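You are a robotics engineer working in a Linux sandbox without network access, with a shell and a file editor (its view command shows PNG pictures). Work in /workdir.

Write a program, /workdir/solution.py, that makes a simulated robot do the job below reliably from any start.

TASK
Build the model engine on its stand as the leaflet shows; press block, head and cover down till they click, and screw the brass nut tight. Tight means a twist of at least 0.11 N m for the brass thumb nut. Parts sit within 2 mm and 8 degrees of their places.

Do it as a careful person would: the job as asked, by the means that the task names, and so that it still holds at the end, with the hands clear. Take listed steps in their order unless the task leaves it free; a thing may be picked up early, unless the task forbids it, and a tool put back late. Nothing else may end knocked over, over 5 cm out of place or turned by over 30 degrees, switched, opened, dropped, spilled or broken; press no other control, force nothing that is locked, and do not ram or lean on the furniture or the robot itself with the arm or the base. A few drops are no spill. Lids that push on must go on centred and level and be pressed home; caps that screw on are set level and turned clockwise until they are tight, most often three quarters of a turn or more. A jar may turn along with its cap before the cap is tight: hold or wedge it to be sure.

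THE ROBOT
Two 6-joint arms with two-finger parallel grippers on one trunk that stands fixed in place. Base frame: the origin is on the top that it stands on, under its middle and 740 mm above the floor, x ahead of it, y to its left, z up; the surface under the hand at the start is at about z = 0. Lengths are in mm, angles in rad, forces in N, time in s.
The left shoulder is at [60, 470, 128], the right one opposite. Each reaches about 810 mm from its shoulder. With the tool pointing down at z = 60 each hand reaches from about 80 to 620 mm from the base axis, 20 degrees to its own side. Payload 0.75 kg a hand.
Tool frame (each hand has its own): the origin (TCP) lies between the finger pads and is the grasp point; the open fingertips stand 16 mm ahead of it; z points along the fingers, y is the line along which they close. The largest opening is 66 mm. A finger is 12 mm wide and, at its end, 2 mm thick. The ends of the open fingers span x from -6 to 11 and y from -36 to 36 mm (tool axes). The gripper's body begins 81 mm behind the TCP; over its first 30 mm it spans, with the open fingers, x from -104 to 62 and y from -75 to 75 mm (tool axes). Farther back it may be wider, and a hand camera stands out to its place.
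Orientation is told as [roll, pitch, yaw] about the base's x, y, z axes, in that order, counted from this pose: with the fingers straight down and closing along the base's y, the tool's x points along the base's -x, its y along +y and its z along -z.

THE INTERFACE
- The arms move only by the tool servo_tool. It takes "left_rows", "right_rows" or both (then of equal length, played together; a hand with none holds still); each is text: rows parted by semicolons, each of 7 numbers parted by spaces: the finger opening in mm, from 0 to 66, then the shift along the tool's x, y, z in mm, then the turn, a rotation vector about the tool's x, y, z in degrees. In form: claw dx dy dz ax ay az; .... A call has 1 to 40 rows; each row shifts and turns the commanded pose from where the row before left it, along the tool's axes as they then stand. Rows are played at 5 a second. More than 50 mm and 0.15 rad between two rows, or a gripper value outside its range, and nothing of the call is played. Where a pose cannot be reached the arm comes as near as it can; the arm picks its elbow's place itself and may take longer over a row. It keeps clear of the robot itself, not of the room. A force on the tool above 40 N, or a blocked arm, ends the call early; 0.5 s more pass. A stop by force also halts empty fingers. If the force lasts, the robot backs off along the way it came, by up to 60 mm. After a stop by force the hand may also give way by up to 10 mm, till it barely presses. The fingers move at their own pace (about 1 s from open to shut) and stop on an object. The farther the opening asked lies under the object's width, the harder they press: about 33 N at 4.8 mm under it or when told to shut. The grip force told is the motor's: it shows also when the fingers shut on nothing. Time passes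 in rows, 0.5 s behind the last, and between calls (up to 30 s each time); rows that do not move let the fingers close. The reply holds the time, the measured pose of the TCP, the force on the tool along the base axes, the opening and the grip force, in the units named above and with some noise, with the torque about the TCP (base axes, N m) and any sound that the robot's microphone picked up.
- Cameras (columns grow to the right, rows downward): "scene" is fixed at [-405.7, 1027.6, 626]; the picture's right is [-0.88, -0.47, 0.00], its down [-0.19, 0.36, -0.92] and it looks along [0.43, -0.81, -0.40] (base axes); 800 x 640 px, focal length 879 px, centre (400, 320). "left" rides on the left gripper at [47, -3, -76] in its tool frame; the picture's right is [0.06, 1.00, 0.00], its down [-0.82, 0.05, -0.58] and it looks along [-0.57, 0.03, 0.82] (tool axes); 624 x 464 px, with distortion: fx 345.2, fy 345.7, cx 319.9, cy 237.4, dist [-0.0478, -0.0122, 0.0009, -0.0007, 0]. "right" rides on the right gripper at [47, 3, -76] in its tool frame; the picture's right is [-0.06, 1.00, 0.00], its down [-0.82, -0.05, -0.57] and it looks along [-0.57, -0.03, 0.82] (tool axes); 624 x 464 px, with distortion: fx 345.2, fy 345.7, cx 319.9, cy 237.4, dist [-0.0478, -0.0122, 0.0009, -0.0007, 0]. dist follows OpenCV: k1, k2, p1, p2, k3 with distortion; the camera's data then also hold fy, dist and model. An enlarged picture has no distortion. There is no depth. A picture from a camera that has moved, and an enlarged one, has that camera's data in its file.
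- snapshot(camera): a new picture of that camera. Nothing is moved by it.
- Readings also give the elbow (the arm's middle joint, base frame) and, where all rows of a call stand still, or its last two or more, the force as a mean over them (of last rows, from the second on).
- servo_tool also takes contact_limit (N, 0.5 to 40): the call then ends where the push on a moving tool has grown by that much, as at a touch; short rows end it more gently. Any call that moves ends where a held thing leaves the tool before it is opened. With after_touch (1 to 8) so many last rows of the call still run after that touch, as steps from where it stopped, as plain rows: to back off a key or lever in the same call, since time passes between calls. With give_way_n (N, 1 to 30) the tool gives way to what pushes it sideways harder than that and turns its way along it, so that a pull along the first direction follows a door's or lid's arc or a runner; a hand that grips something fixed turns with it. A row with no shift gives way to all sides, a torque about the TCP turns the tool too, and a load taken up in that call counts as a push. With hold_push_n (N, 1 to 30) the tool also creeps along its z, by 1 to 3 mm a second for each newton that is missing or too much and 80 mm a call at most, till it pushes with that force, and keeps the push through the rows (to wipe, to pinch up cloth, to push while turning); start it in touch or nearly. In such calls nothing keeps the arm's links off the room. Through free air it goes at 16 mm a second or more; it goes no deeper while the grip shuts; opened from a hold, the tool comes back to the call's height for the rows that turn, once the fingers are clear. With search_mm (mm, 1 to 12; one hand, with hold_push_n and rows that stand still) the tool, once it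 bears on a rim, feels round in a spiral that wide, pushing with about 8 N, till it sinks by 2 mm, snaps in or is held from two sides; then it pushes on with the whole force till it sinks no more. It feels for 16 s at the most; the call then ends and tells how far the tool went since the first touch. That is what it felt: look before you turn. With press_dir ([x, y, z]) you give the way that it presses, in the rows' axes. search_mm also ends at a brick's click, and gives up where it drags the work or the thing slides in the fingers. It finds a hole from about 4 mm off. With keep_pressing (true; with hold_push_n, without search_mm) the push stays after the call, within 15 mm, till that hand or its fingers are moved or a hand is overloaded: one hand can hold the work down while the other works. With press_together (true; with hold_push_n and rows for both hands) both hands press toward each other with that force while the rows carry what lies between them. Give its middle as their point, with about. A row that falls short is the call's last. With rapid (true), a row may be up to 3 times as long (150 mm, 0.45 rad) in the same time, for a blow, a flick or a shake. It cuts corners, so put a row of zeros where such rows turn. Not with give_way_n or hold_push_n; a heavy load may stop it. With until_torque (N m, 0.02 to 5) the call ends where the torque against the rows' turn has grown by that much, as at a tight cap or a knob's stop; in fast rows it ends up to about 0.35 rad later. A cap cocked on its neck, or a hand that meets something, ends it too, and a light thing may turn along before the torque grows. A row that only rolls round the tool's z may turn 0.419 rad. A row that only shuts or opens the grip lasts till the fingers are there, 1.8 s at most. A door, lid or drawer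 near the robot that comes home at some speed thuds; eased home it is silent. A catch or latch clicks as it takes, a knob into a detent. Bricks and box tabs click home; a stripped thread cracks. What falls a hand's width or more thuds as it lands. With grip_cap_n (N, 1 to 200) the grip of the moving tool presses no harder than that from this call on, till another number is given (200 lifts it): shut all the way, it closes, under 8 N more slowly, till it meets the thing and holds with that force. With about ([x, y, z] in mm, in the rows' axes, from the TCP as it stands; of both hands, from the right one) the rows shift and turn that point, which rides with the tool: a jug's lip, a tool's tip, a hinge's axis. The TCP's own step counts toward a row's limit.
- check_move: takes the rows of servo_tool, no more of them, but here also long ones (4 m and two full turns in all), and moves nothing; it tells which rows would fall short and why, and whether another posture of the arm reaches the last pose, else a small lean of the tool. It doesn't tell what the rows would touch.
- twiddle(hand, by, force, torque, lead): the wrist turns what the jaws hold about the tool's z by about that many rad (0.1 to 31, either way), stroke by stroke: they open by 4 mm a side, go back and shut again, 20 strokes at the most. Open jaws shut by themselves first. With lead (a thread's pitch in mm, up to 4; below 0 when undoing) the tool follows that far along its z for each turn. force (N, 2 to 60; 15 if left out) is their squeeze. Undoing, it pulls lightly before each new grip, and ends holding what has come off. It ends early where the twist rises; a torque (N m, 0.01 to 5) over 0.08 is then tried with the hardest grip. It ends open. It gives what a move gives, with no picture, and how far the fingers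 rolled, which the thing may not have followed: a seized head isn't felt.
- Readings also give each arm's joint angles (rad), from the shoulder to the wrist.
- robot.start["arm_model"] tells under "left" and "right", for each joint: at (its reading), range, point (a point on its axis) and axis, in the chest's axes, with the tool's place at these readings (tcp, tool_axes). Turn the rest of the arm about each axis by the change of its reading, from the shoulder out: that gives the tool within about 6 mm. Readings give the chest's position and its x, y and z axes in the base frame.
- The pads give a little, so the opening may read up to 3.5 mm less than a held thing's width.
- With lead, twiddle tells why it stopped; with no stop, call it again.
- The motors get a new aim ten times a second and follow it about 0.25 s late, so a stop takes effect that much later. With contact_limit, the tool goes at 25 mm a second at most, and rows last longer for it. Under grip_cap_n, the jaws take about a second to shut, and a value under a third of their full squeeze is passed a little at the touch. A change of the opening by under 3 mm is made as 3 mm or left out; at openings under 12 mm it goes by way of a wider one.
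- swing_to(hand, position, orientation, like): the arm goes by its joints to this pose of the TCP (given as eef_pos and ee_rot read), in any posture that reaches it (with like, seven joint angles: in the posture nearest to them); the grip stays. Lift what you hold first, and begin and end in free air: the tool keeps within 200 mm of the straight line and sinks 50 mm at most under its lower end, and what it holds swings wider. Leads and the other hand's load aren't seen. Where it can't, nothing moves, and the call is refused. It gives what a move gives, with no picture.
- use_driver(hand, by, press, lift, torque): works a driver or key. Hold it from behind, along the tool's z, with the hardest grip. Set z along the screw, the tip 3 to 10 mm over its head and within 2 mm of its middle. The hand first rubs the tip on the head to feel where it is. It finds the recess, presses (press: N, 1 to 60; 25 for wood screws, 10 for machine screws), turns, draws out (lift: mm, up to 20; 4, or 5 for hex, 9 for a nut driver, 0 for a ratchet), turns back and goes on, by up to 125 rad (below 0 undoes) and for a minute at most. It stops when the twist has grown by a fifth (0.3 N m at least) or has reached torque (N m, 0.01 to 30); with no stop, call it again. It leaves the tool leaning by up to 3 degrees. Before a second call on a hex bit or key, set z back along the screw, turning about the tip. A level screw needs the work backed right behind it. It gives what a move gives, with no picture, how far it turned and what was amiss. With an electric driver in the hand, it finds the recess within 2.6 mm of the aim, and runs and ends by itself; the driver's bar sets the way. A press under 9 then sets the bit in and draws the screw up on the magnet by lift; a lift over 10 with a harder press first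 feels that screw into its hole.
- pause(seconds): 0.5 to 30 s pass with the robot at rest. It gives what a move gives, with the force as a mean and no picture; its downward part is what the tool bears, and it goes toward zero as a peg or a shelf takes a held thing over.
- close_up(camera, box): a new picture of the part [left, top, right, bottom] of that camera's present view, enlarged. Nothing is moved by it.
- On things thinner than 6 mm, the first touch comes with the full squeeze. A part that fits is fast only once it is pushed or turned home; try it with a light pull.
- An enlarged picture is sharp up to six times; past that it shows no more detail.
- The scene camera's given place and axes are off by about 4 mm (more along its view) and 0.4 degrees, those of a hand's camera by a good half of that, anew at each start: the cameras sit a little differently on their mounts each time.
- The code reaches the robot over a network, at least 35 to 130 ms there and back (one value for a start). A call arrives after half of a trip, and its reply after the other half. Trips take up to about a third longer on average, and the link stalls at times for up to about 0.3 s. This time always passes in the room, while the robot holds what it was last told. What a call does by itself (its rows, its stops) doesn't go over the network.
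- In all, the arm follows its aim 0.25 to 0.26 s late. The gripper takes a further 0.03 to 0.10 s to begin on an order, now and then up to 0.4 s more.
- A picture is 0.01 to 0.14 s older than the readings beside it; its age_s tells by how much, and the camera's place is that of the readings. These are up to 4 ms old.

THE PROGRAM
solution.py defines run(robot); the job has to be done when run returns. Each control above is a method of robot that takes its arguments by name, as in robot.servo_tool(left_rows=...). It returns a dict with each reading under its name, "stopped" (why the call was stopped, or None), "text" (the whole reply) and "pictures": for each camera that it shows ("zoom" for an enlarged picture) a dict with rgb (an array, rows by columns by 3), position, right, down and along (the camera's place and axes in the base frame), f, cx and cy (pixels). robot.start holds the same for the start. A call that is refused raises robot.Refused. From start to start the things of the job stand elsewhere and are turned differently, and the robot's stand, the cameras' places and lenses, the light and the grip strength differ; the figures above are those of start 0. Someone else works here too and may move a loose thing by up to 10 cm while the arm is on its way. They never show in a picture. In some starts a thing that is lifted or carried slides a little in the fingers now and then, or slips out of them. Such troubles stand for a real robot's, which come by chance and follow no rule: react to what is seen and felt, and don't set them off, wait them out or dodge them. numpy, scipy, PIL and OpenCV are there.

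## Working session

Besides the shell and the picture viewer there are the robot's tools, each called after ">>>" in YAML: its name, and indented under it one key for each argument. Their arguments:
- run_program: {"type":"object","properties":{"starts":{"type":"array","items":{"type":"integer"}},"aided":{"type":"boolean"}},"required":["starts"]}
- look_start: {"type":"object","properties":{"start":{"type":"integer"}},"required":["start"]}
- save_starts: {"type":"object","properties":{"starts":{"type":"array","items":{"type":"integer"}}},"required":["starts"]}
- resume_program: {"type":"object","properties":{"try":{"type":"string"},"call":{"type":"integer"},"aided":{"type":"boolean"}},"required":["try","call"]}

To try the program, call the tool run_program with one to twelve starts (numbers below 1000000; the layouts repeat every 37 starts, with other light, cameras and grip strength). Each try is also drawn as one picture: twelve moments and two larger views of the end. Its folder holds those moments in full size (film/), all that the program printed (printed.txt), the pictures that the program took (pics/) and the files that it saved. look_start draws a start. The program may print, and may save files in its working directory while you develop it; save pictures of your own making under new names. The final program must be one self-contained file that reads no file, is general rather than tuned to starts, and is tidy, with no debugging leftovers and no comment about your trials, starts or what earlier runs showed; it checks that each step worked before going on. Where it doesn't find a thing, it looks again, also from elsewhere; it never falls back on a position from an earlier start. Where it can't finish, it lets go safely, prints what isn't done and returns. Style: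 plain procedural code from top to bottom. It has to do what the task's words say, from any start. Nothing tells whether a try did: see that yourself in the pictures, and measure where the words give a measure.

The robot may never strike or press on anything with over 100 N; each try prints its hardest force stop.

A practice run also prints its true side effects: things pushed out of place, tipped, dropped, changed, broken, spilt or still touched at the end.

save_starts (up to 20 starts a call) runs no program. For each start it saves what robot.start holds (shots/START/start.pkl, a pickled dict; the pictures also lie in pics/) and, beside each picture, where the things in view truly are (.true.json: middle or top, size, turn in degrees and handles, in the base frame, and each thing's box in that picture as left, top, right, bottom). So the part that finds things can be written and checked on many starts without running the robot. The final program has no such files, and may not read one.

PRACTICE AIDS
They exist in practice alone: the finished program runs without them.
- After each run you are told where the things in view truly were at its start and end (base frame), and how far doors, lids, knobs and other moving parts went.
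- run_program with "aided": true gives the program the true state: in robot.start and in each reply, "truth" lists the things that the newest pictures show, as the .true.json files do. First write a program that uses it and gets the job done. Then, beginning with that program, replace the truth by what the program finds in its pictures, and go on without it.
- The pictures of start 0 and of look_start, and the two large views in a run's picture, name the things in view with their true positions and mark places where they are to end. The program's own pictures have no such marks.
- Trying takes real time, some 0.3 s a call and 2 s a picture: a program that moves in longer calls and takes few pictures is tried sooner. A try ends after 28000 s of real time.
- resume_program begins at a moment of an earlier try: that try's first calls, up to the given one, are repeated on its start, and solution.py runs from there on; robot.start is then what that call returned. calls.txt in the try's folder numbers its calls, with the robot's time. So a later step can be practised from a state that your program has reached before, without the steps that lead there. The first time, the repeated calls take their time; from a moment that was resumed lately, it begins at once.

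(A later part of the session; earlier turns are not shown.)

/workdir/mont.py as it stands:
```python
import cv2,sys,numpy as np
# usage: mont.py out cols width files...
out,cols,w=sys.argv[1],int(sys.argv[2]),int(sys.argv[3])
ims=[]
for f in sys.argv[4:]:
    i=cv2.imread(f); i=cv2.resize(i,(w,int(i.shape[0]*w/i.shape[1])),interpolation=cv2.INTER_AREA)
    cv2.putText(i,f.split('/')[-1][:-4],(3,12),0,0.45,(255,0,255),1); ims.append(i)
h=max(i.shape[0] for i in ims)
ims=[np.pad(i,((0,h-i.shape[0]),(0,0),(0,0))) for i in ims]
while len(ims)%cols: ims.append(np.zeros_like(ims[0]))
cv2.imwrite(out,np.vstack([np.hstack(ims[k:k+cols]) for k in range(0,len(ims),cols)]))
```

>>> run_program:
  starts: [149,150,153,157,161,165,169,173,177,181]

```text
start 149: the program ran to its end; ended at 1859 s after 1158 calls; force stops 0; side effects: none; picture: runs/063_start149/film.png
truly, at the start (base frame, mm): crankshaft middle [185.0, 223.0, 34.0], turned -90.0 degrees; piston middle [134.0, 330.0, 21.0], turned 35.0 degrees; piston middle [112.0, 242.0, 36.0], turned -90.0 degrees; piston middle [355.0, 240.0, 22.0], turned -98.0 degrees; piston middle [235.0, 372.0, 12.0], turned 40.0 degrees; camshaft middle [158.0, -208.0, 25.0], turned -90.0 degrees; camshaft middle [112.0, -330.0, 9.0], turned -2.0 degrees; spark plug boot middle [78.0, -174.0, 23.0], turned -80.0 degrees; spark plug boot middle [79.0, -36.0, 23.0], turned 32.0 degrees; spark plug boot middle [102.0, -214.0, 25.0], turned -90.0 degrees; spark plug boot middle [102.0, -256.0, 25.0], turned -90.0 degrees; air cleaner middle [383.0, -328.0, 13.0], turned -21.0 degrees; cylinder block middle [290.0, 223.0, 48.0], turned -90.0 degrees; cylinder head middle [311.0, 45.0, 39.0], turned -90.0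 degrees; cam cover middle [320.0, -135.0, 24.0], turned -90.0 degrees; brass thumb nut middle [237.0, -313.0, 17.0], turned 69.0 degrees
truly, at the end (base frame, mm): crankshaft middle [149.0, 4.0, 68.0], turned -90.0 degrees; camshaft middle [162.0, -4.0, 167.0], turned -90.0 degrees; camshaft middle [134.0, -4.0, 167.0], turned -90.0 degrees; spark plug boot middle [149.0, 46.0, 189.0], turned -29.0 degrees; spark plug boot middle [149.0, -37.0, 189.0], turned -3.0 degrees; spark plug boot middle [149.0, -9.0, 189.0], turned -58.0 degrees; spark plug boot middle [149.0, 19.0, 189.0], turned 168.0 degrees; air cleaner middle [207.0, 5.0, 171.0], turned 18.0 degrees; cylinder block middle [149.0, 5.0, 106.0], turned -90.0 degrees; cylinder head middle [172.0, 5.0, 163.0], turned -90.0 degrees; cam cover middle [149.0, 5.0, 172.0], turned -90.0 degrees; brass thumb nut middle [207.0, 5.0, 185.0], turned 140.0 degrees; engine leaflet middle [491.0, -7.0, 133.0], turned -90.0 degrees; folded blue t-shirt middle [160.0, 703.0, 31.0], turned -89.0 degrees
The block has clicked home.
The head has clicked home.
The cover has clicked home.
The nut has taken a twist of 0.21 N m.
All parts are fitted.
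The nut is tight.

start 150: the program ran to its end; ended at 2013 s after 1316 calls; force stops 0; side effects: none; picture: runs/063_start150/film.png
truly, at the start (base frame, mm): crankshaft middle [248.0, 232.0, 28.0], turned -96.0 degrees; piston middle [152.0, 220.0, 21.0], turned -161.0 degrees; piston middle [148.0, 329.0, 14.0], turned 166.0 degrees; piston middle [60.0, 245.0, 14.0], turned -104.0 degrees; piston middle [146.0, 139.0, 21.0], turned -9.0 degrees; camshaft middle [158.0, -208.0, 25.0], turned -90.0 degrees; camshaft middle [268.0, -333.0, 13.0], turned 28.0 degrees; spark plug boot middle [244.0, -187.0, 23.0], turned -170.0 degrees; spark plug boot middle [80.0, 158.0, 23.0], turned -9.0 degrees; spark plug boot middle [112.0, -285.0, 23.0], turned 165.0 degrees; spark plug boot middle [102.0, -256.0, 25.0], turned -90.0 degrees; air cleaner middle [378.0, -294.0, 15.0], turned 133.0 degrees; cylinder block middle [340.0, 195.0, 37.0], turned -87.0 degrees; cylinder head middle [311.0, 45.0, 39.0], turned -90.0 degrees; cam cover middle [320.0, -135.0, 24.0], turned -90.0 degrees; brass thumb nut middle [261.0, -141.0, 17.0], turned -22.0 degrees
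truly, at the end (base frame, mm): crankshaft middle [147.0, 7.0, 68.0], turned -89.0 degrees; camshaft middle [161.0, 0.0, 167.0], turned -89.0 degrees; camshaft middle [134.0, -2.0, 167.0], turned -89.0 degrees; spark plug boot middle [148.0, 22.0, 189.0], turned 144.0 degrees; spark plug boot middle [147.0, 49.0, 189.0], turned 32.0 degrees; spark plug boot middle [148.0, -7.0, 189.0], turned -115.0 degrees; spark plug boot middle [148.0, -35.0, 189.0], turned -166.0 degrees; air cleaner middle [205.0, 8.0, 171.0], turned 145.0 degrees; cylinder block middle [148.0, 7.0, 106.0], turned -89.0 degrees; cylinder head middle [170.0, 8.0, 163.0], turned -89.0 degrees; cam cover middle [148.0, 7.0, 172.0], turned -89.0 degrees; brass thumb nut middle [206.0, 8.0, 185.0], turned -51.0 degrees; engine leaflet middle [485.0, 5.0, 133.0], turned -90.0 degrees; folded blue t-shirt middle [160.0, 703.0, 31.0], turned -89.0 degrees
The block has clicked home.
Setback: the piston has moved
Setback: the piston is not where it was
Setback: the piston is not where it was
The head has clicked home.
The cover has clicked home.
The nut has taken a twist of 0.16 N m.
All parts are fitted.
The nut is tight.

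start 153: the program ran to its end; ended at 1834 s after 1190 calls; force stops 0; side effects: none; picture: runs/063_start153/film.png
truly, at the start (base frame, mm): crankshaft middle [235.0, 223.0, 34.0], turned -90.0 degrees; piston middle [162.0, 290.0, 36.0], turned -90.0 degrees; piston middle [162.0, 242.0, 36.0], turned -90.0 degrees; piston middle [305.0, 324.0, 22.0], turned 52.0 degrees; piston middle [112.0, 303.0, 23.0], turned 114.0 degrees; camshaft middle [208.0, -209.0, 25.0], turned -90.0 degrees; camshaft middle [258.0, -209.0, 25.0], turned -90.0 degrees; spark plug boot middle [121.0, -148.0, 23.0], turned 140.0 degrees; spark plug boot middle [124.0, 174.0, 23.0], turned 134.0 degrees; spark plug boot middle [184.0, -252.0, 17.0], turned -86.0 degrees; spark plug boot middle [170.0, -313.0, 23.0], turned -43.0 degrees; air cleaner middle [371.0, -287.0, 17.0], turned 35.0 degrees; cylinder block middle [340.0, 223.0, 48.0], turned -90.0 degrees; cylinder head middle [361.0, 45.0, 39.0], turned -90.0 degrees; cam cover middle [364.0, -147.0, 24.0], turned -57.0 degrees; brass thumb nut middle [107.0, -234.0, 13.0], turned -89.0 degrees
truly, at the end (base frame, mm): crankshaft middle [198.0, 6.0, 68.0], turned -91.0 degrees; camshaft middle [184.0, -4.0, 167.0], turned -91.0 degrees; camshaft middle [212.0, -3.0, 167.0], turned -90.0 degrees; spark plug boot middle [198.0, 18.0, 189.0], turned -170.0 degrees; spark plug boot middle [198.0, 47.0, 189.0], turned 105.0 degrees; spark plug boot middle [197.0, -37.0, 189.0], turned -111.0 degrees; spark plug boot middle [197.0, -10.0, 189.0], turned -139.0 degrees; air cleaner middle [256.0, 4.0, 171.0], turned 136.0 degrees; cylinder block middle [198.0, 5.0, 106.0], turned -91.0 degrees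; cylinder head middle [221.0, 5.0, 163.0], turned -91.0 degrees; cam cover middle [198.0, 5.0, 172.0], turned -90.0 degrees; brass thumb nut middle [256.0, 4.0, 185.0], turned -68.0 degrees
The block has clicked home.
The head has clicked home.
The cover has clicked home.
The nut has taken a twist of 0.17 N m.
All parts are fitted.
The nut is tight.

start 157: the program ran to its end; ended at 2049 s after 1331 calls; force stops 0; side effects: none; picture: runs/063_start157/film.png
truly, at the start (base frame, mm): crankshaft middle [185.0, 223.0, 34.0], turned -90.0 degrees; piston middle [112.0, 290.0, 36.0], turned -90.0 degrees; piston middle [112.0, 242.0, 36.0], turned -90.0 degrees; piston middle [112.0, 194.0, 36.0], turned -90.0 degrees; piston middle [60.0, 220.0, 23.0], turned -113.0 degrees; camshaft middle [158.0, -209.0, 25.0], turned -90.0 degrees; camshaft middle [208.0, -208.0, 25.0], turned -90.0 degrees; spark plug boot middle [256.0, -109.0, 23.0], turned 156.0 degrees; spark plug boot middle [123.0, -222.0, 23.0], turned -175.0 degrees; spark plug boot middle [102.0, -256.0, 25.0], turned -90.0 degrees; air cleaner middle [350.0, -259.0, 17.0], turned -15.0 degrees; cylinder block middle [303.0, 175.0, 37.0], turned 5.0 degrees; cylinder head middle [311.0, 45.0, 39.0], turned -90.0 degrees; cam cover middle [320.0, -135.0, 24.0], turned -90.0 degrees; brass thumb nut middle [275.0, -241.0, 17.0], turned 150.0 degrees; engine leaflet middle [496.0, -15.0, 133.0], turned -91.0 degrees
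truly, at the end (base frame, mm): crankshaft middle [150.0, 5.0, 68.0], turned -90.0 degrees; camshaft middle [135.0, -4.0, 167.0], turned -90.0 degrees; camshaft middle [163.0, -3.0, 167.0], turned -90.0 degrees; spark plug boot middle [149.0, -36.0, 189.0], turned 42.0 degrees; spark plug boot middle [149.0, 48.0, 189.0], turned 77.0 degrees; spark plug boot middle [149.0, 19.0, 189.0], turned 134.0 degrees; spark plug boot middle [149.0, -8.0, 189.0], turned 7.0 degrees; air cleaner middle [207.0, 5.0, 171.0], turned 30.0 degrees; cylinder block middle [149.0, 5.0, 106.0], turned -90.0 degrees; cylinder head middle [172.0, 5.0, 163.0], turned -90.0 degrees; cam cover middle [149.0, 5.0, 172.0], turned -90.0 degrees; brass thumb nut middle [207.0, 5.0, 185.0], turned -98.0 degrees; engine leaflet middle [496.0, -15.0, 133.0], turned -91.0 degrees
The block has clicked home.
Setback: the head has moved
The head has clicked home.
Setback: the cover has slipped from the fingers
Something was heard to fall.
Setback: the cover has slipped from the fingers
The cover has clicked home.
Setback: the right camera cannot get at the boot
The nut has taken a twist of 0.16 N m.
All parts are fitted.
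The nut is tight.

start 161: the program ran to its end; ended at 778 s after 472 calls; force stops 0; side effects: none; picture: runs/063_start161/film.png
truly, at the start (base frame, mm): crankshaft middle [185.0, 223.0, 34.0], turned -90.0 degrees; piston middle [112.0, 290.0, 36.0], turned -90.0 degrees; piston middle [112.0, 242.0, 36.0], turned -90.0 degrees; piston middle [232.0, 154.0, 22.0], turned -91.0 degrees; piston middle [58.0, 159.0, 23.0], turned -133.0 degrees; camshaft middle [158.0, -208.0, 25.0], turned -90.0 degrees; camshaft middle [208.0, -208.0, 25.0], turned -90.0 degrees; spark plug boot middle [77.0, -295.0, 23.0], turned 132.0 degrees; spark plug boot middle [242.0, -234.0, 23.0], turned -24.0 degrees; spark plug boot middle [29.0, -216.0, 7.0], turned 102.0 degrees; spark plug boot middle [102.0, -256.0, 25.0], turned -90.0 degrees; air cleaner middle [365.0, -274.0, 17.0], turned -49.0 degrees; cylinder block middle [290.0, 223.0, 48.0], turned -90.0 degrees; cylinder head middle [311.0, 45.0, 39.0], turned -90.0 degrees; cam cover middle [320.0, -135.0, 24.0], turned -90.0 degrees; brass thumb nut middle [253.0, -149.0, 17.0], turned 103.0 degrees
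truly, at the end (base frame, mm): crankshaft middle [148.0, 4.0, 68.0], turned -90.0 degrees; piston middle [148.0, -10.0, 110.0], turned 13.0 degrees; piston middle [148.0, 19.0, 110.0], turned -26.0 degrees; piston middle [148.0, -38.0, 112.0], turned -88.0 degrees; piston middle [148.0, 46.0, 110.0], turned -139.0 degrees; camshaft middle [158.0, -209.0, 25.0], turned -90.0 degrees; camshaft middle [208.0, -209.0, 25.0], turned -90.0 degrees; spark plug boot middle [77.0, -295.0, 23.0], turned 132.0 degrees; spark plug boot middle [242.0, -234.0, 23.0], turned -24.0 degrees; spark plug boot middle [29.0, -216.0, 7.0], turned 102.0 degrees; spark plug boot middle [102.0, -256.0, 25.0], turned -90.0 degrees; air cleaner middle [365.0, -274.0, 17.0], turned -49.0 degrees; cylinder block middle [148.0, 4.0, 106.0], turned -90.0 degrees; cylinder head middle [311.0, 45.0, 39.0], turned -90.0 degrees; cam cover middle [320.0, -135.0, 24.0], turned -90.0 degrees; brass thumb nut middle [253.0, -149.0, 17.0], turned 103.0 degrees
The block has clicked home.
Setback: the piston is not home
Setback: the fingers cannot get at the piston
Setback: the fingers cannot get at the piston
Setback: the fingers cannot get at the piston
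Setback: the fingers cannot get at the piston
Setback: the fingers cannot get at the piston
Setback: the fingers cannot get at the piston
Setback: the fingers cannot get at the piston
Setback: the fingers cannot get at the piston
Setback: the fingers cannot get at the piston
Setback: the fingers cannot get at the piston
Setback: the fingers cannot get at the piston
Setback: the fingers cannot get at the piston
Not fitted: piston, head, cam, cam, cover, boot, boot, boot, boot, cleaner, nut
The nut is not tight.

start 165: the program ran to its end; ended at 1935 s after 1230 calls; force stops 0; side effects: none; picture: runs/063_start165/film.png
truly, at the start (base frame, mm): crankshaft middle [285.0, 223.0, 34.0], turned -90.0 degrees; piston middle [313.0, 378.0, 11.0], turned 156.0 degrees; piston middle [212.0, 242.0, 36.0], turned -90.0 degrees; piston middle [181.0, 144.0, 21.0], turned -180.0 degrees; camshaft middle [258.0, -209.0, 25.0], turned -90.0 degrees; camshaft middle [308.0, -208.0, 25.0], turned -90.0 degrees; spark plug boot middle [246.0, -185.0, 23.0], turned 120.0 degrees; spark plug boot middle [357.0, -95.0, 23.0], turned 107.0 degrees; spark plug boot middle [241.0, -326.0, 10.0], turned -90.0 degrees; air cleaner middle [443.0, -314.0, 17.0], turned -133.0 degrees; cylinder block middle [400.0, 183.0, 37.0], turned -30.0 degrees; cylinder head middle [411.0, 45.0, 39.0], turned -90.0 degrees; cam cover middle [420.0, -135.0, 24.0], turned -90.0 degrees; brass thumb nut middle [368.0, -237.0, 17.0], turned -92.0 degrees; engine stand middle [263.0, 5.0, 76.0], turned -90.0 degrees; engine project board middle [320.0, 5.0, 20.0], turned -90.0 degrees
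truly, at the end (base frame, mm): crankshaft middle [249.0, 6.0, 68.0], turned -90.0 degrees; camshaft middle [234.0, -3.0, 167.0], turned -90.0 degrees; camshaft middle [262.0, -4.0, 167.0], turned -90.0 degrees; spark plug boot middle [248.0, -37.0, 189.0], turned 67.0 degrees; spark plug boot middle [249.0, 48.0, 189.0], turned 63.0 degrees; spark plug boot middle [249.0, -8.0, 189.0], turned -175.0 degrees; spark plug boot middle [249.0, 19.0, 189.0], turned 49.0 degrees; air cleaner middle [306.0, 6.0, 171.0], turned 141.0 degrees; cylinder block middle [249.0, 6.0, 106.0], turned -90.0 degrees; cylinder head middle [271.0, 5.0, 163.0], turned -90.0 degrees; cam cover middle [249.0, 6.0, 172.0], turned -90.0 degrees; brass thumb nut middle [307.0, 5.0, 185.0], turned 152.0 degrees; folded blue t-shirt middle [260.0, 703.0, 31.0], turned -89.0 degrees; folded blue t-shirt middle [263.0, 707.0, 10.0], turned -91.0 degrees; engine project board middle [320.0, 5.0, 20.0], turned -90.0 degrees
Setback: the block has slipped from the fingers
The block has clicked home.
The head has clicked home.
The cover has clicked home.
The nut has taken a twist of 0.21 N m.
All parts are fitted.
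The nut is tight.

start 169: the program ran to its end; ended at 1848 s after 1277 calls; force stops 0; side effects: none; picture: runs/063_start169/film.png
truly, at the start (base frame, mm): crankshaft middle [285.0, 223.0, 34.0], turned -90.0 degrees; piston middle [212.0, 290.0, 36.0], turned -90.0 degrees; piston middle [261.0, 386.0, 12.0], turned 104.0 degrees; piston middle [167.0, 231.0, 21.0], turned 107.0 degrees; piston middle [224.0, 439.0, 11.0], turned 21.0 degrees; camshaft middle [258.0, -209.0, 25.0], turned -90.0 degrees; camshaft middle [308.0, -209.0, 25.0], turned -90.0 degrees; spark plug boot middle [343.0, -151.0, 23.0], turned -6.0 degrees; spark plug boot middle [367.0, -233.0, 23.0], turned 22.0 degrees; spark plug boot middle [245.0, -368.0, 7.0], turned -177.0 degrees; spark plug boot middle [200.0, -299.0, 23.0], turned 111.0 degrees; air cleaner middle [482.0, -316.0, 14.0], turned -105.0 degrees; cylinder block middle [390.0, 223.0, 48.0], turned -90.0 degrees; cylinder head middle [411.0, 45.0, 39.0], turned -90.0 degrees; cam cover middle [420.0, -135.0, 24.0], turned -90.0 degrees; brass thumb nut middle [435.0, -240.0, 17.0], turned -107.0 degrees
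truly, at the end (base frame, mm): crankshaft middle [249.0, 5.0, 68.0], turned -90.0 degrees; camshaft middle [234.0, -3.0, 167.0], turned -90.0 degrees; camshaft middle [262.0, -3.0, 167.0], turned -90.0 degrees; spark plug boot middle [249.0, 47.0, 189.0], turned -49.0 degrees; spark plug boot middle [249.0, 19.0, 189.0], turned -105.0 degrees; spark plug boot middle [248.0, -36.0, 189.0], turned -175.0 degrees; spark plug boot middle [249.0, -9.0, 189.0], turned 1.0 degrees; air cleaner middle [307.0, 5.0, 171.0], turned -140.0 degrees; cylinder block middle [249.0, 5.0, 106.0], turned -90.0 degrees; cylinder head middle [272.0, 5.0, 163.0], turned -90.0 degrees; cam cover middle [249.0, 5.0, 172.0], turned -90.0 degrees; brass thumb nut middle [307.0, 5.0, 185.0], turned 34.0 degrees; engine project board middle [320.0, 5.0, 20.0], turned -90.0 degrees; engine stand middle [264.0, 5.0, 76.0], turned -90.0 degrees
Setback: the block has moved
The block has clicked home.
The head has clicked home.
The cover has clicked home.
The nut has taken a twist of 0.18 N m.
All parts are fitted.
The nut is tight.

start 173: the program ran to its end; ended at 1761 s after 1117 calls; force stops 0; side effects: none; picture: runs/063_start173/film.png
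truly, at the start (base frame, mm): crankshaft middle [285.0, 223.0, 34.0], turned -90.0 degrees; piston middle [212.0, 242.0, 36.0], turned -90.0 degrees; piston middle [160.0, 230.0, 23.0], turned -78.0 degrees; piston middle [177.0, 154.0, 21.0], turned -169.0 degrees; camshaft middle [258.0, -208.0, 25.0], turned -90.0 degrees; camshaft middle [308.0, -208.0, 25.0], turned -90.0 degrees; spark plug boot middle [225.0, -169.0, 23.0], turned 24.0 degrees; spark plug boot middle [403.0, -228.0, 23.0], turned 100.0 degrees; spark plug boot middle [202.0, -214.0, 25.0], turned -90.0 degrees; spark plug boot middle [202.0, -256.0, 25.0], turned -90.0 degrees; air cleaner middle [255.0, -330.0, 13.0], turned -151.0 degrees; cylinder block middle [390.0, 223.0, 48.0], turned -90.0 degrees; cylinder head middle [411.0, 45.0, 39.0], turned -90.0 degrees; cam cover middle [420.0, -135.0, 24.0], turned -90.0 degrees; brass thumb nut middle [344.0, -303.0, 17.0], turned -9.0 degrees; engine stand middle [263.0, 5.0, 76.0], turned -90.0 degrees
truly, at the end (base frame, mm): crankshaft middle [249.0, 5.0, 68.0], turned -90.0 degrees; spark plug boot middle [248.0, 19.0, 189.0], turned -54.0 degrees; spark plug boot middle [249.0, 47.0, 189.0], turned 77.0 degrees; spark plug boot middle [249.0, -9.0, 189.0], turned -136.0 degrees; spark plug boot middle [249.0, -37.0, 189.0], turned -54.0 degrees; air cleaner middle [307.0, 5.0, 171.0], turned -44.0 degrees; cylinder block middle [249.0, 5.0, 106.0], turned -90.0 degrees; cylinder head middle [271.0, 5.0, 163.0], turned -90.0 degrees; cam cover middle [249.0, 5.0, 172.0], turned -90.0 degrees; brass thumb nut middle [307.0, 5.0, 185.0], turned -124.0 degrees; folded blue t-shirt middle [260.0, 703.0, 31.0], turned -89.0 degrees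; folded blue t-shirt middle [263.0, 707.0, 10.0], turned -91.0 degrees; engine project board middle [320.0, 5.0, 20.0], turned -90.0 degrees; engine stand middle [264.0, 5.0, 76.0], turned -90.0 degrees
The block has clicked home.
The head has clicked home.
The cover has clicked home.
The nut has taken a twist of 0.20 N m.
All parts are fitted.
The nut is tight.

start 177: the program ran to its end; ended at 2164 s after 1372 calls; force stops 0; side effects: none; picture: runs/063_start177/film.png
truly, at the start (base frame, mm): crankshaft middle [185.0, 223.0, 34.0], turned -90.0 degrees; piston middle [112.0, 290.0, 36.0], turned -90.0 degrees; piston middle [84.0, 248.0, 22.0], turned -171.0 degrees; piston middle [238.0, 306.0, 22.0], turned -5.0 degrees; piston middle [59.0, 177.0, 23.0], turned 118.0 degrees; camshaft middle [158.0, -208.0, 25.0], turned -90.0 degrees; camshaft middle [208.0, -208.0, 25.0], turned -90.0 degrees; spark plug boot middle [233.0, 168.0, 23.0], turned -136.0 degrees; spark plug boot middle [294.0, -356.0, 13.0], turned -60.0 degrees; spark plug boot middle [103.0, -285.0, 23.0], turned -124.0 degrees; spark plug boot middle [108.0, -330.0, 7.0], turned 1.0 degrees; air cleaner middle [220.0, -329.0, 13.0], turned -82.0 degrees; cylinder block middle [290.0, 223.0, 48.0], turned -90.0 degrees; cylinder head middle [311.0, 45.0, 39.0], turned -90.0 degrees; cam cover middle [320.0, -135.0, 24.0], turned -90.0 degrees; brass thumb nut middle [264.0, -122.0, 17.0], turned 177.0 degrees
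truly, at the end (base frame, mm): crankshaft middle [149.0, 5.0, 68.0], turned -90.0 degrees; camshaft middle [135.0, -4.0, 167.0], turned -90.0 degrees; camshaft middle [163.0, -4.0, 167.0], turned -90.0 degrees; spark plug boot middle [149.0, 47.0, 189.0], turned -120.0 degrees; spark plug boot middle [149.0, -37.0, 189.0], turned 13.0 degrees; spark plug boot middle [149.0, 19.0, 189.0], turned -15.0 degrees; spark plug boot middle [149.0, -9.0, 189.0], turned -73.0 degrees; air cleaner middle [208.0, 5.0, 171.0], turned 159.0 degrees; cylinder block middle [149.0, 5.0, 106.0], turned -90.0 degrees; cylinder head middle [172.0, 5.0, 163.0], turned -90.0 degrees; cam cover middle [149.0, 5.0, 172.0], turned -90.0 degrees; brass thumb nut middle [207.0, 5.0, 185.0], turned 143.0 degrees; engine leaflet middle [489.0, -58.0, 133.0], turned -92.0 degrees
Setback: the crank has slipped from the fingers
Setback: the block has slipped from the fingers
The block has clicked home.
The head has clicked home.
The cover has clicked home.
The nut has taken a twist of 0.19 N m.
All parts are fitted.
The nut is tight.

start 181: the program ran to its end; ended at 1928 s after 1195 calls; force stops 0; side effects: none; picture: runs/063_start181/film.png
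truly, at the start (base frame, mm): crankshaft middle [285.0, 223.0, 34.0], turned -90.0 degrees; piston middle [212.0, 290.0, 36.0], turned -90.0 degrees; piston middle [191.0, 336.0, 23.0], turned -100.0 degrees; piston middle [164.0, 242.0, 23.0], turned -53.0 degrees; piston middle [354.0, -50.0, 22.0], turned -71.0 degrees; camshaft middle [258.0, -208.0, 25.0], turned -90.0 degrees; camshaft middle [308.0, -208.0, 25.0], turned -90.0 degrees; spark plug boot middle [110.0, -117.0, 13.0], turned 0.0 degrees; spark plug boot middle [202.0, -172.0, 25.0], turned -90.0 degrees; spark plug boot middle [229.0, -224.0, 17.0], turned -84.0 degrees; spark plug boot middle [202.0, -256.0, 25.0], turned -90.0 degrees; air cleaner middle [205.0, -327.0, 14.0], turned -99.0 degrees; cylinder block middle [390.0, 223.0, 48.0], turned -90.0 degrees; cylinder head middle [411.0, 45.0, 39.0], turned -90.0 degrees; cam cover middle [412.0, -148.0, 24.0], turned 125.0 degrees; brass thumb nut middle [157.0, -176.0, 7.0], turned 54.0 degrees
truly, at the end (base frame, mm): crankshaft middle [249.0, 7.0, 68.0], turned -90.0 degrees; camshaft middle [235.0, -3.0, 167.0], turned -89.0 degrees; camshaft middle [263.0, -2.0, 167.0], turned -90.0 degrees; spark plug boot middle [250.0, -35.0, 189.0], turned 128.0 degrees; spark plug boot middle [249.0, 21.0, 189.0], turned 158.0 degrees; spark plug boot middle [249.0, -7.0, 189.0], turned -58.0 degrees; spark plug boot middle [249.0, 49.0, 189.0], turned 33.0 degrees; air cleaner middle [307.0, 8.0, 171.0], turned -7.0 degrees; cylinder block middle [249.0, 7.0, 106.0], turned -90.0 degrees; cylinder head middle [272.0, 7.0, 163.0], turned -90.0 degrees; cam cover middle [249.0, 7.0, 172.0], turned -90.0 degrees; brass thumb nut middle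 [307.0, 7.0, 185.0], turned -49.0 degrees; folded blue t-shirt middle [260.0, 703.0, 31.0], turned -89.0 degrees; folded blue t-shirt middle [263.0, 707.0, 10.0], turned -91.0 degrees; engine leaflet middle [593.0, 60.0, 133.0], turned -89.0 degrees; engine project board middle [320.0, 5.0, 20.0], turned -90.0 degrees
The block has clicked home.
Setback: the piston has moved
Setback: the piston is not where it was
The head has clicked home.
The cover has clicked home.
The nut has taken a twist of 0.20 N m.
All parts are fitted.
The nut is tight.
```

```bash
cd /workdir; sed -n 345,412p runs/063_start161/calls.txt | awk '{printf "%s:%s:%s ", $1,$2,substr($4,1,4)}'; echo; ls runs/063_start161/pics/*.png | xargs -n1 basename | sort -n | awk -F_ '$1>300 && $1<420' | tr '\n' ' '; grep -h -B1 -A6 "touch" runs/0[456]*/dbg.txt | grep -A7 -E "inspect" | grep -v miss | head -0; for f in runs/0{46,53,55,56,60}_*/dbg.txt; do grep -A1 "refit piston 2" $f | grep inspect | awk -F'[][]' '{split($4,a," "); printf "%s ", a[3]}'; done
```

```text
345:505.1:clos 346:505.3:snap 347:505.5:clos 348:507.0:serv 349:508.8:serv 350:508.8:snap 351:509.0:clos 352:509.2:snap 353:509.4:clos 354:510.7:serv 355:511.7:serv 356:512.7:serv 357:514.2:serv 358:515.4:serv 359:517.0:serv 360:518.7:serv 361:518.8:snap 362:518.9:clos 363:519.1:snap 364:519.3:clos 365:520.6:serv 366:521.6:serv 367:522.5:serv 368:523.5:serv 369:524.7:serv 370:525.6:serv 371:527.4:serv 372:528.8:serv 373:531.4:serv 374:533.6:serv 375:533.7:snap 376:533.8:clos 377:537.4:serv 378:537.4:snap 379:537.6:clos 380:541.2:serv 381:545.8:serv 382:545.9:snap 383:547.7:serv 384:549.5:serv 385:550.6:serv 386:552.8:serv 387:554.0:serv 388:555.0:serv 389:555.9:serv 390:557.1:serv 391:559.2:serv 392:561.2:serv 393:563.0:serv 394:566.1:serv 395:566.1:snap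 396:566.3:clos 397:570.7:serv 398:570.7:snap 399:570.9:clos 400:572.9:serv 401:572.9:snap 402:573.1:clos 403:576.6:serv 404:576.7:snap 405:576.9:clos 406:588.6:serv 407:588.6:snap 408:588.8:clos 409:593.2:serv 410:593.2:snap 411:593.4:clos 412:605.0:serv 
0.82 0.08 -0.44 6.01 0.56 1.15 4.39 0.39 -0.17 0.16 -0.26 0.05 -0.1 0.36 -0.33 -0.18 0.14 6.03 0. -0.24 -0.16 0.11 -0. 0.07 6.36 -0.07 -0.06 5.72 0.12 0.16 0.11 1.27 0.26 0.12 0.57 0.04 1.57 -0.05 -0.05 -0.18 -0.36 0.89 4.79 -0.53 -0.4 -0.12 0.35 -0.01 3.5 -0.2 3.02 -0.21 0.24 2.77 0.37 -0.03 0.53 2.2 -0.07 0.08 -0.11 -0.03 -0.43 0.1 -0.09 6.13 -0.17 -0.23 -0.16 -0.57 0.07 -0.27 -0.02 5.9 0.29 0.16 0.07 -0.66 6.11 -0.15 5.94 0.08 -0.46 -0.54 0.25 -0.03 2.76 -0.04 -0.02 4.66 -0.16 2.51 -0.16 0.25 0.09 0.09 0.19 -0.3 0.47 5.62 -0.36 5.76 -0.22 0.1 -0.15 -0.48 0.02 2.98 0.13 0.55 0.11 0.11 -0.13 0.05 -0.17 0.46 -0.09 0.15 -0.12 -0.49 -0.09 -0.17 0.15 -0.16 0.11 0.27 0.37 -0.16 -0.15 1.21 0.64 0.84 1.13 2.91 0.55 -0.06 -0.42 0.04 0.37 0.15 0.24 0.87 0.41 -0.4 0.08 0.05 -0.31 -0.35 -0.04 -0.23 0.3 2.98 0.07 -0.07 -0.19 0.17 -0.25 0.39 -0.09 2.62 0.2 -0.31 -0.35 -0.39 0.15 -0.07 0.06 -0.24 -0.06 -0.28 0.02 -0.1 0.21 -0.23 -0.39 0.13 -0.07 1.99 0.15 -1.09 -0.23 0.46 0.01 -0.12 3.37 -0.28 -0.05 0.48 0.01 0.31 0.76 0.4 -0.73 0.07 3.37 0.06 -0.13 0.05 3.74 0.11 0.01 1.18 0.54 1.59 -0.25 3.21 0.11 0.15 0.36 0.18 -0.26 3.69 0.03 0.09 0.13 -0.05 0.77 0.21 -0.11 -0.04 0.01 0.08 0.52 0.9 
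```

```bash
cd /workdir && ls runs/063_start161/pics/*.png | xargs -n1 basename | sort -n | awk -F_ '$1>410 && $1<460' | tr '\n' ' '; cd runs/063_start161/pics && python /workdir/mont.py /workdir/v/a.png 4 460 400_zoom.png 403_zoom.png $(ls *_zoom.png | sort -n | awk -F_ '$1>410 && $1<455' | head -10); cd /workdir; for f in runs/0{46,53,55,56,60}_*/dbg.txt; do awk -v F=$f '/refit piston 2/{p=1} /=== STEP (head|cam)/{p=0} p&&/inspect/{last=$0} p&&/ touch /{print F, last; t=1} p&&/ press /{print "   ",$0} t&&/inspect/{print "    after",$0; t=0}' $f; done | sed 's/  */ /g; s/runs\///; s/\/dbg.txt//' | cut -c1-110 | head -120
```

```text
414_left.png 415_zoom.png 417_left.png 418_zoom.png 421_right.png 435_right.png 436_zoom.png 438_right.png 439_zoom.png 441_right.png 442_zoom.png 445_right.png 446_zoom.png 448_right.png 449_zoom.png 451_right.png 452_zoom.png 454_right.png 455_zoom.png 458_right.png 459_zoom.png 046_start1 [417 557] inspect [-0.08 -0.04 6.01] tilt 0.016
 [427 577] press 10 [ 43.07 -70.23 142.42] [1.1, 4.3, 18.1]
 [428 578] press 17 [ 43.24 -70.64 139.13] [2.1, 3.9, 22.5]
 [429 579] press 23 [ 43.24 -70.64 139.13] [2.2, 7.0, 31.8]
 [430 580] press 28 [ 43.34 -70.54 139.13] [0.8, 5.6, 36.2]
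 [431 581] press 33 [ 43.14 -69.54 139.35] stopped in row 2 (right hand): the force on the tool passed its lim
 after [441 596] inspect [-0.14 -0.31 0.56] tilt 0.017
046_start12 [241 356] inspect [-0.76 0.17 4.39] tilt 0.007
 [249 369] press 10 [-17.28 -73.65 140.72] [0.7, -2.1, 2.9]
 [250 370] press 17 [-17.58 -73.84 140.62] [1.9, -3.6, 12.6]
 [251 371] press 23 [-17.8 -74.04 139.02] [5.7, -12.4, 18.7]
 after [262 386] inspect [ 0.4 -0.14 0.39] tilt 0.030
046_start15 [495 679] inspect [-0.12 -0.25 6.03] tilt 0.013
 [504 695] press 10 [ 39.02 -70.5 145.06] [2.4, 11.7, 13.2]
 [505 696] press 17 [ 39.52 -70.81 144.75] [2.1, 8.9, 14.0]
 [506 697] press 23 [ 39.56 -70.56 140.53] [2.1, 8.4, 16.8]
 [507 698] press 28 [ 39.88 -70.55 139.1 ] [2.6, 10.4, 22.7]
 [508 698] press 33 [ 39.88 -70.65 139.1 ] [0.8, 4.1, 26.1]
 [509 700] press 38 [ 39.98 -70.65 139.1 ] [2.0, 7.9, 31.4]
 after [519 713] inspect [-0.02 -0.17 0. ] tilt 0.018
046_start2 [331 500] inspect [ 0.41 -0.03 6.36] tilt 0.025
 [340 514] press 10 [-15.4 -69.83 144.96] [1.7, -11.4, 12.5]
 [341 516] press 17 [-15.72 -70.04 144.62] [1.5, -6.7, 13.7]
 [342 517] press 23 [-15.79 -69.74 139.84] [2.0, -11.8, 16.7]
 [343 518] press 28 [-15.78 -69.85 138.85] [2.5, -15.0, 23.1]
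 after [353 531] inspect [-0.14 -0.17 -0.07] tilt 0.006
046_start2 [531 786] inspect [ 0.63 -0.35 5.72] tilt 0.030
 [540 802] press 10 [ 39.3 -73.94 139.11] [-0.9, -1.5, 12.1]
 [541 803] press 17 [ 39.3 -74.04 139.11] [-0.2, 1.2, 18.9]
 [542 804] press 23 [ 39.3 -74.04 139.01] [0.1, 4.3, 29.6]
 after [553 817] inspect [ 0.27 -0.02 0.12] tilt 0.011
046_start8 [388 552] inspect [0.02 0.41 1.57] tilt 0.026
 [395 563] press 10 [ 39.09 -72.18 140.68] [2.4, 4.5, 8.9]
 [396 564] press 17 [ 39.19 -72.18 140.48] [2.7, 6.4, 14.2]
 [397 565] press 23 [ 39.39 -72.48 138.78] [4.1, 8.7, 20.6]
 after [408 579] inspect [-0.23 -0.33 -0.05] tilt 0.021
053_start0 [239 360] inspect [-0.41 -0.37 4.79] tilt 0.016
 [247 373] press 10 [-42.38 -75.12 140.39] [1.8, -3.3, 13.1]
 [248 374] press 17 [-42.39 -75.22 139.06] [0.9, -4.9, 20.9]
 after [258 387] inspect [-0.19 -0.4 -0.53] tilt 0.015
053_start11 [365 559] inspect [-0.94 -0.22 3.5 ] tilt 0.040
 [376 577] press 10 [-15.43 -71.1 139.27] [-1.0, -1.0, 2.2]
 after [386 590] inspect [-0.21 -0.07 -0.2 ] tilt 0.018
053_start11 [482 729] inspect [-0.48 -0.63 3.02] tilt 0.052
 [491 746] press 10 [ 13.09 -69.74 139.07] [4.9, 8.0, 6.4]
 after [501 759] inspect [ 0.3 0.31 -0.21] tilt 0.015
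053_start14 [228 343] inspect [-0.41 -0.19 2.77] tilt 0.048
 [238 360] press 10 [-43.08 -74.58 138.8 ] [5.6, -10.4, 7.5]
 after [249 374] inspect [0.15 0.4 0.37] tilt 0.019
053_start14 [412 588] inspect [-0.62 0.38 2.2 ] tilt 0.048
 [421 605] press 10 [ 42.77 -73.43 138.44] [5.9, 12.9, 9.4]
 after [432 618] inspect [ 0.2 0.44 -0.07] tilt 0.025
053_start18 [307 445] inspect [-0.77 0.29 6.13] tilt 0.010
 [318 464] press 10 [ 14.65 -71.12 144.28] [4.6, 12.5, 11.4]
 [319 466] press 17 [ 15.46 -72.01 143.16] [4.0, 11.0, 15.5]
 [320 466] press 23 [ 15.56 -72.01 142.96] [3.2, 10.2, 19.5]
 [321 468] press 28 [ 15.44 -72. 138.57] [1.8, 9.1, 20.0]
 after [332 484] inspect [-0.77 -0.02 -0.17] tilt 0.041
053_start20 [249 349] inspect [0.45 0.11 5.9 ] tilt 0.004
 [256 362] press 10 [-15.74 -69.2 144.59] [6.1, -14.7, 11.9]
 [257 363] press 17 [-16.04 -69.3 144.39] [4.4, -12.2, 13.7]
 [258 364] press 23 [-16.02 -69.71 140.65] [4.4, -12.7, 15.3]
 [259 365] press 28 [-16.32 -69.7 139. ] [3.8, -9.4, 20.8]
 after [269 381] inspect [-0.11 -0.54 0.29] tilt 0.009
053_start41 [353 561] inspect [0.27 0.03 6.11] tilt 0.026
 [361 575] press 10 [-11.2 -71.07 143.32] [0.7, -6.5, 17.1]
 [362 577] press 17 [-11.51 -70.67 138.37] [0.9, -8.3, 20.2]
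 after [373 591] inspect [ 0.1 -0.35 -0.15] tilt 0.007
053_start41 [468 717] inspect [ 0.31 -0.48 5.94] tilt 0.025
 [476 735] press 10 [ 17.62 -71.08 144.62] [2.0, 9.3, 14.0]
 [477 736] press 17 [ 17.92 -71.28 143.3 ] [-0.1, 0.4, 12.3]
 [478 737] press 23 [ 17.64 -71.15 139.08] [2.2, 12.1, 21.0]
 after [490 753] inspect [-0.75 0.51 0.08] tilt 0.059
053_start5 [340 515] inspect [0.89 0.56 2.76] tilt 0.053
 [349 531] press 10 [ 43.64 -73.42 138.84] [2.1, 5.8, 19.0]
 after [359 544] inspect [-0.69 -0.02 -0.04] tilt 0.009
053_start7 [242 349] inspect [-0.22 0.46 4.66] tilt 0.038
 [252 367] press 10 [-13.82 -73.76 143.8 ] [4.3, -6.2, 8.2]
 [253 368] press 17 [-14.54 -74.03 142.34] [2.1, -6.5, 11.8]
 [254 369] press 23 [-14.7 -74.33 138.53] [0.5, 0.2, 12.4]
 after [265 384] inspect [ 0.25 -0.27 -0.16] tilt 0.022
053_start7 [309 442] inspect [0.59 0.1 2.51] tilt 0.021
 [317 457] press 10 [ 15.54 -74.29 141.2 ] [3.2, 6.2, 8.4]
 [318 458] press 17 [ 15.87 -74.5 140.96] [-0.1, -0.7, 10.9]
 [319 459] press 23 [ 15.98 -74.1 140.25] [4.2, 9.9, 21.2]
 [320 460] press 28 [ 16. -74.1 138.27] [3.9, 8.9, 25.9]
 after [331 476] inspect [-0. 0.18 -0.16] tilt 0.020
055_start22 [265 430] inspect [-0.15 -0.14 5.62] tilt 0.026
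 [273 447] press 10 [-16.64 -69.28 143. ] [4.5, -10.4, 9.4]
 [274 449] press 17 [-16.74 -69.58 141.9 ] [0.3, -1.8, 8.9]
 [275 450] press 23 [-16.97 -69.67 138.59] [1.1, -5.0, 12.7]
 after [286 466] inspect [ 0.55 -0.23 -0.36] tilt 0.033
055_start22 [334 539] inspect [0.65 0.47 5.76] tilt 0.032
 [346 559] press 10 [ 13.77 -72.7 144.52] [2.3, 7.6, 11.6]
 [347 560] press 17 [ 14.47 -73.11 142.62] [-0.2, -2.9, 11.0]
 [348 561] press 23 [ 14.46 -73.39 138.84] [4.3, 8.1, 19.9]
 after [359 577] inspect [ 0.02 -0.09 -0.22] tilt 0.012
055_start23 [364 584] inspect [0.45 0.13 2.98] tilt 0.035
 [372 600] press 10 [ 43.12 -73.8 141.69] [4.8, 10.5, 11.3]
 [373 601] press 17 [ 43.75 -73.8 140.39] [0.7, 1.6, 13.2]
 [374 602] press 23 [ 43.58 -73.8 138.67] [0.2, -0.4, 15.6]
 after [384 615] inspect [-0.24 -0.47 0.13] tilt 0.023
055_start30 [528 826] inspect [ 0.42 -0.37 2.91] tilt 0.007
 [536 842] press 10 [ 38.81 -69.59 138.98] [2.2, 7.9, 19.2]
 after [547 856] inspect [ 0.01 -0.39 0.55] tilt 0.017
056_start33 [198 311] inspect [0.43 0.6 2.98] tilt 0.034
 [205 325] press 10 [-38.38 -71.28 139.17] [-1.6, 2.2, 15.8]
 after [215 338] inspect [-0.18 0.12 0.07] tilt 0.004
056_start34 [459 665] inspect [ 0.84 -0.75 2.62] tilt 0.059
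 [470 685] press 10 [ 43.43 -69.69 140.81] [3.7, 4.7, 9.2]
 [471 686] press 17 [ 43.72 -69.69 140.32] [4.6, 8.4, 14.6]
 [472 687] press 23 [ 43.82 -69.99 139.31] [4.0, 6.9, 20.2]
 after [482 701] inspect [-0.52 0.46 0.2 ] tilt 0.050
060_start37 [260 407] inspect [0.52 0.4 1.99] tilt 0.032
 [268 423] press 10 [-40.37 -71.34 141.31] [2.8, -8.5, 9.9]
 [269 424] press 17 [-40.48 -71.04 140.31] [0.9, -4.3, 11.8]
 [270 425] press 23 [-40.69 -71.14 139.19] [0.9, -4.6, 20.7]
 after [279 437] inspect [-0.1 -0.56 0.15] tilt 0.020
060_start39 [466 791] inspect [-1.56 0.88 3.37] tilt 0.071
 [474 810] press 10 [ 12.92 -68.87 138.84] [0.3, -0.2, 15.3]
```

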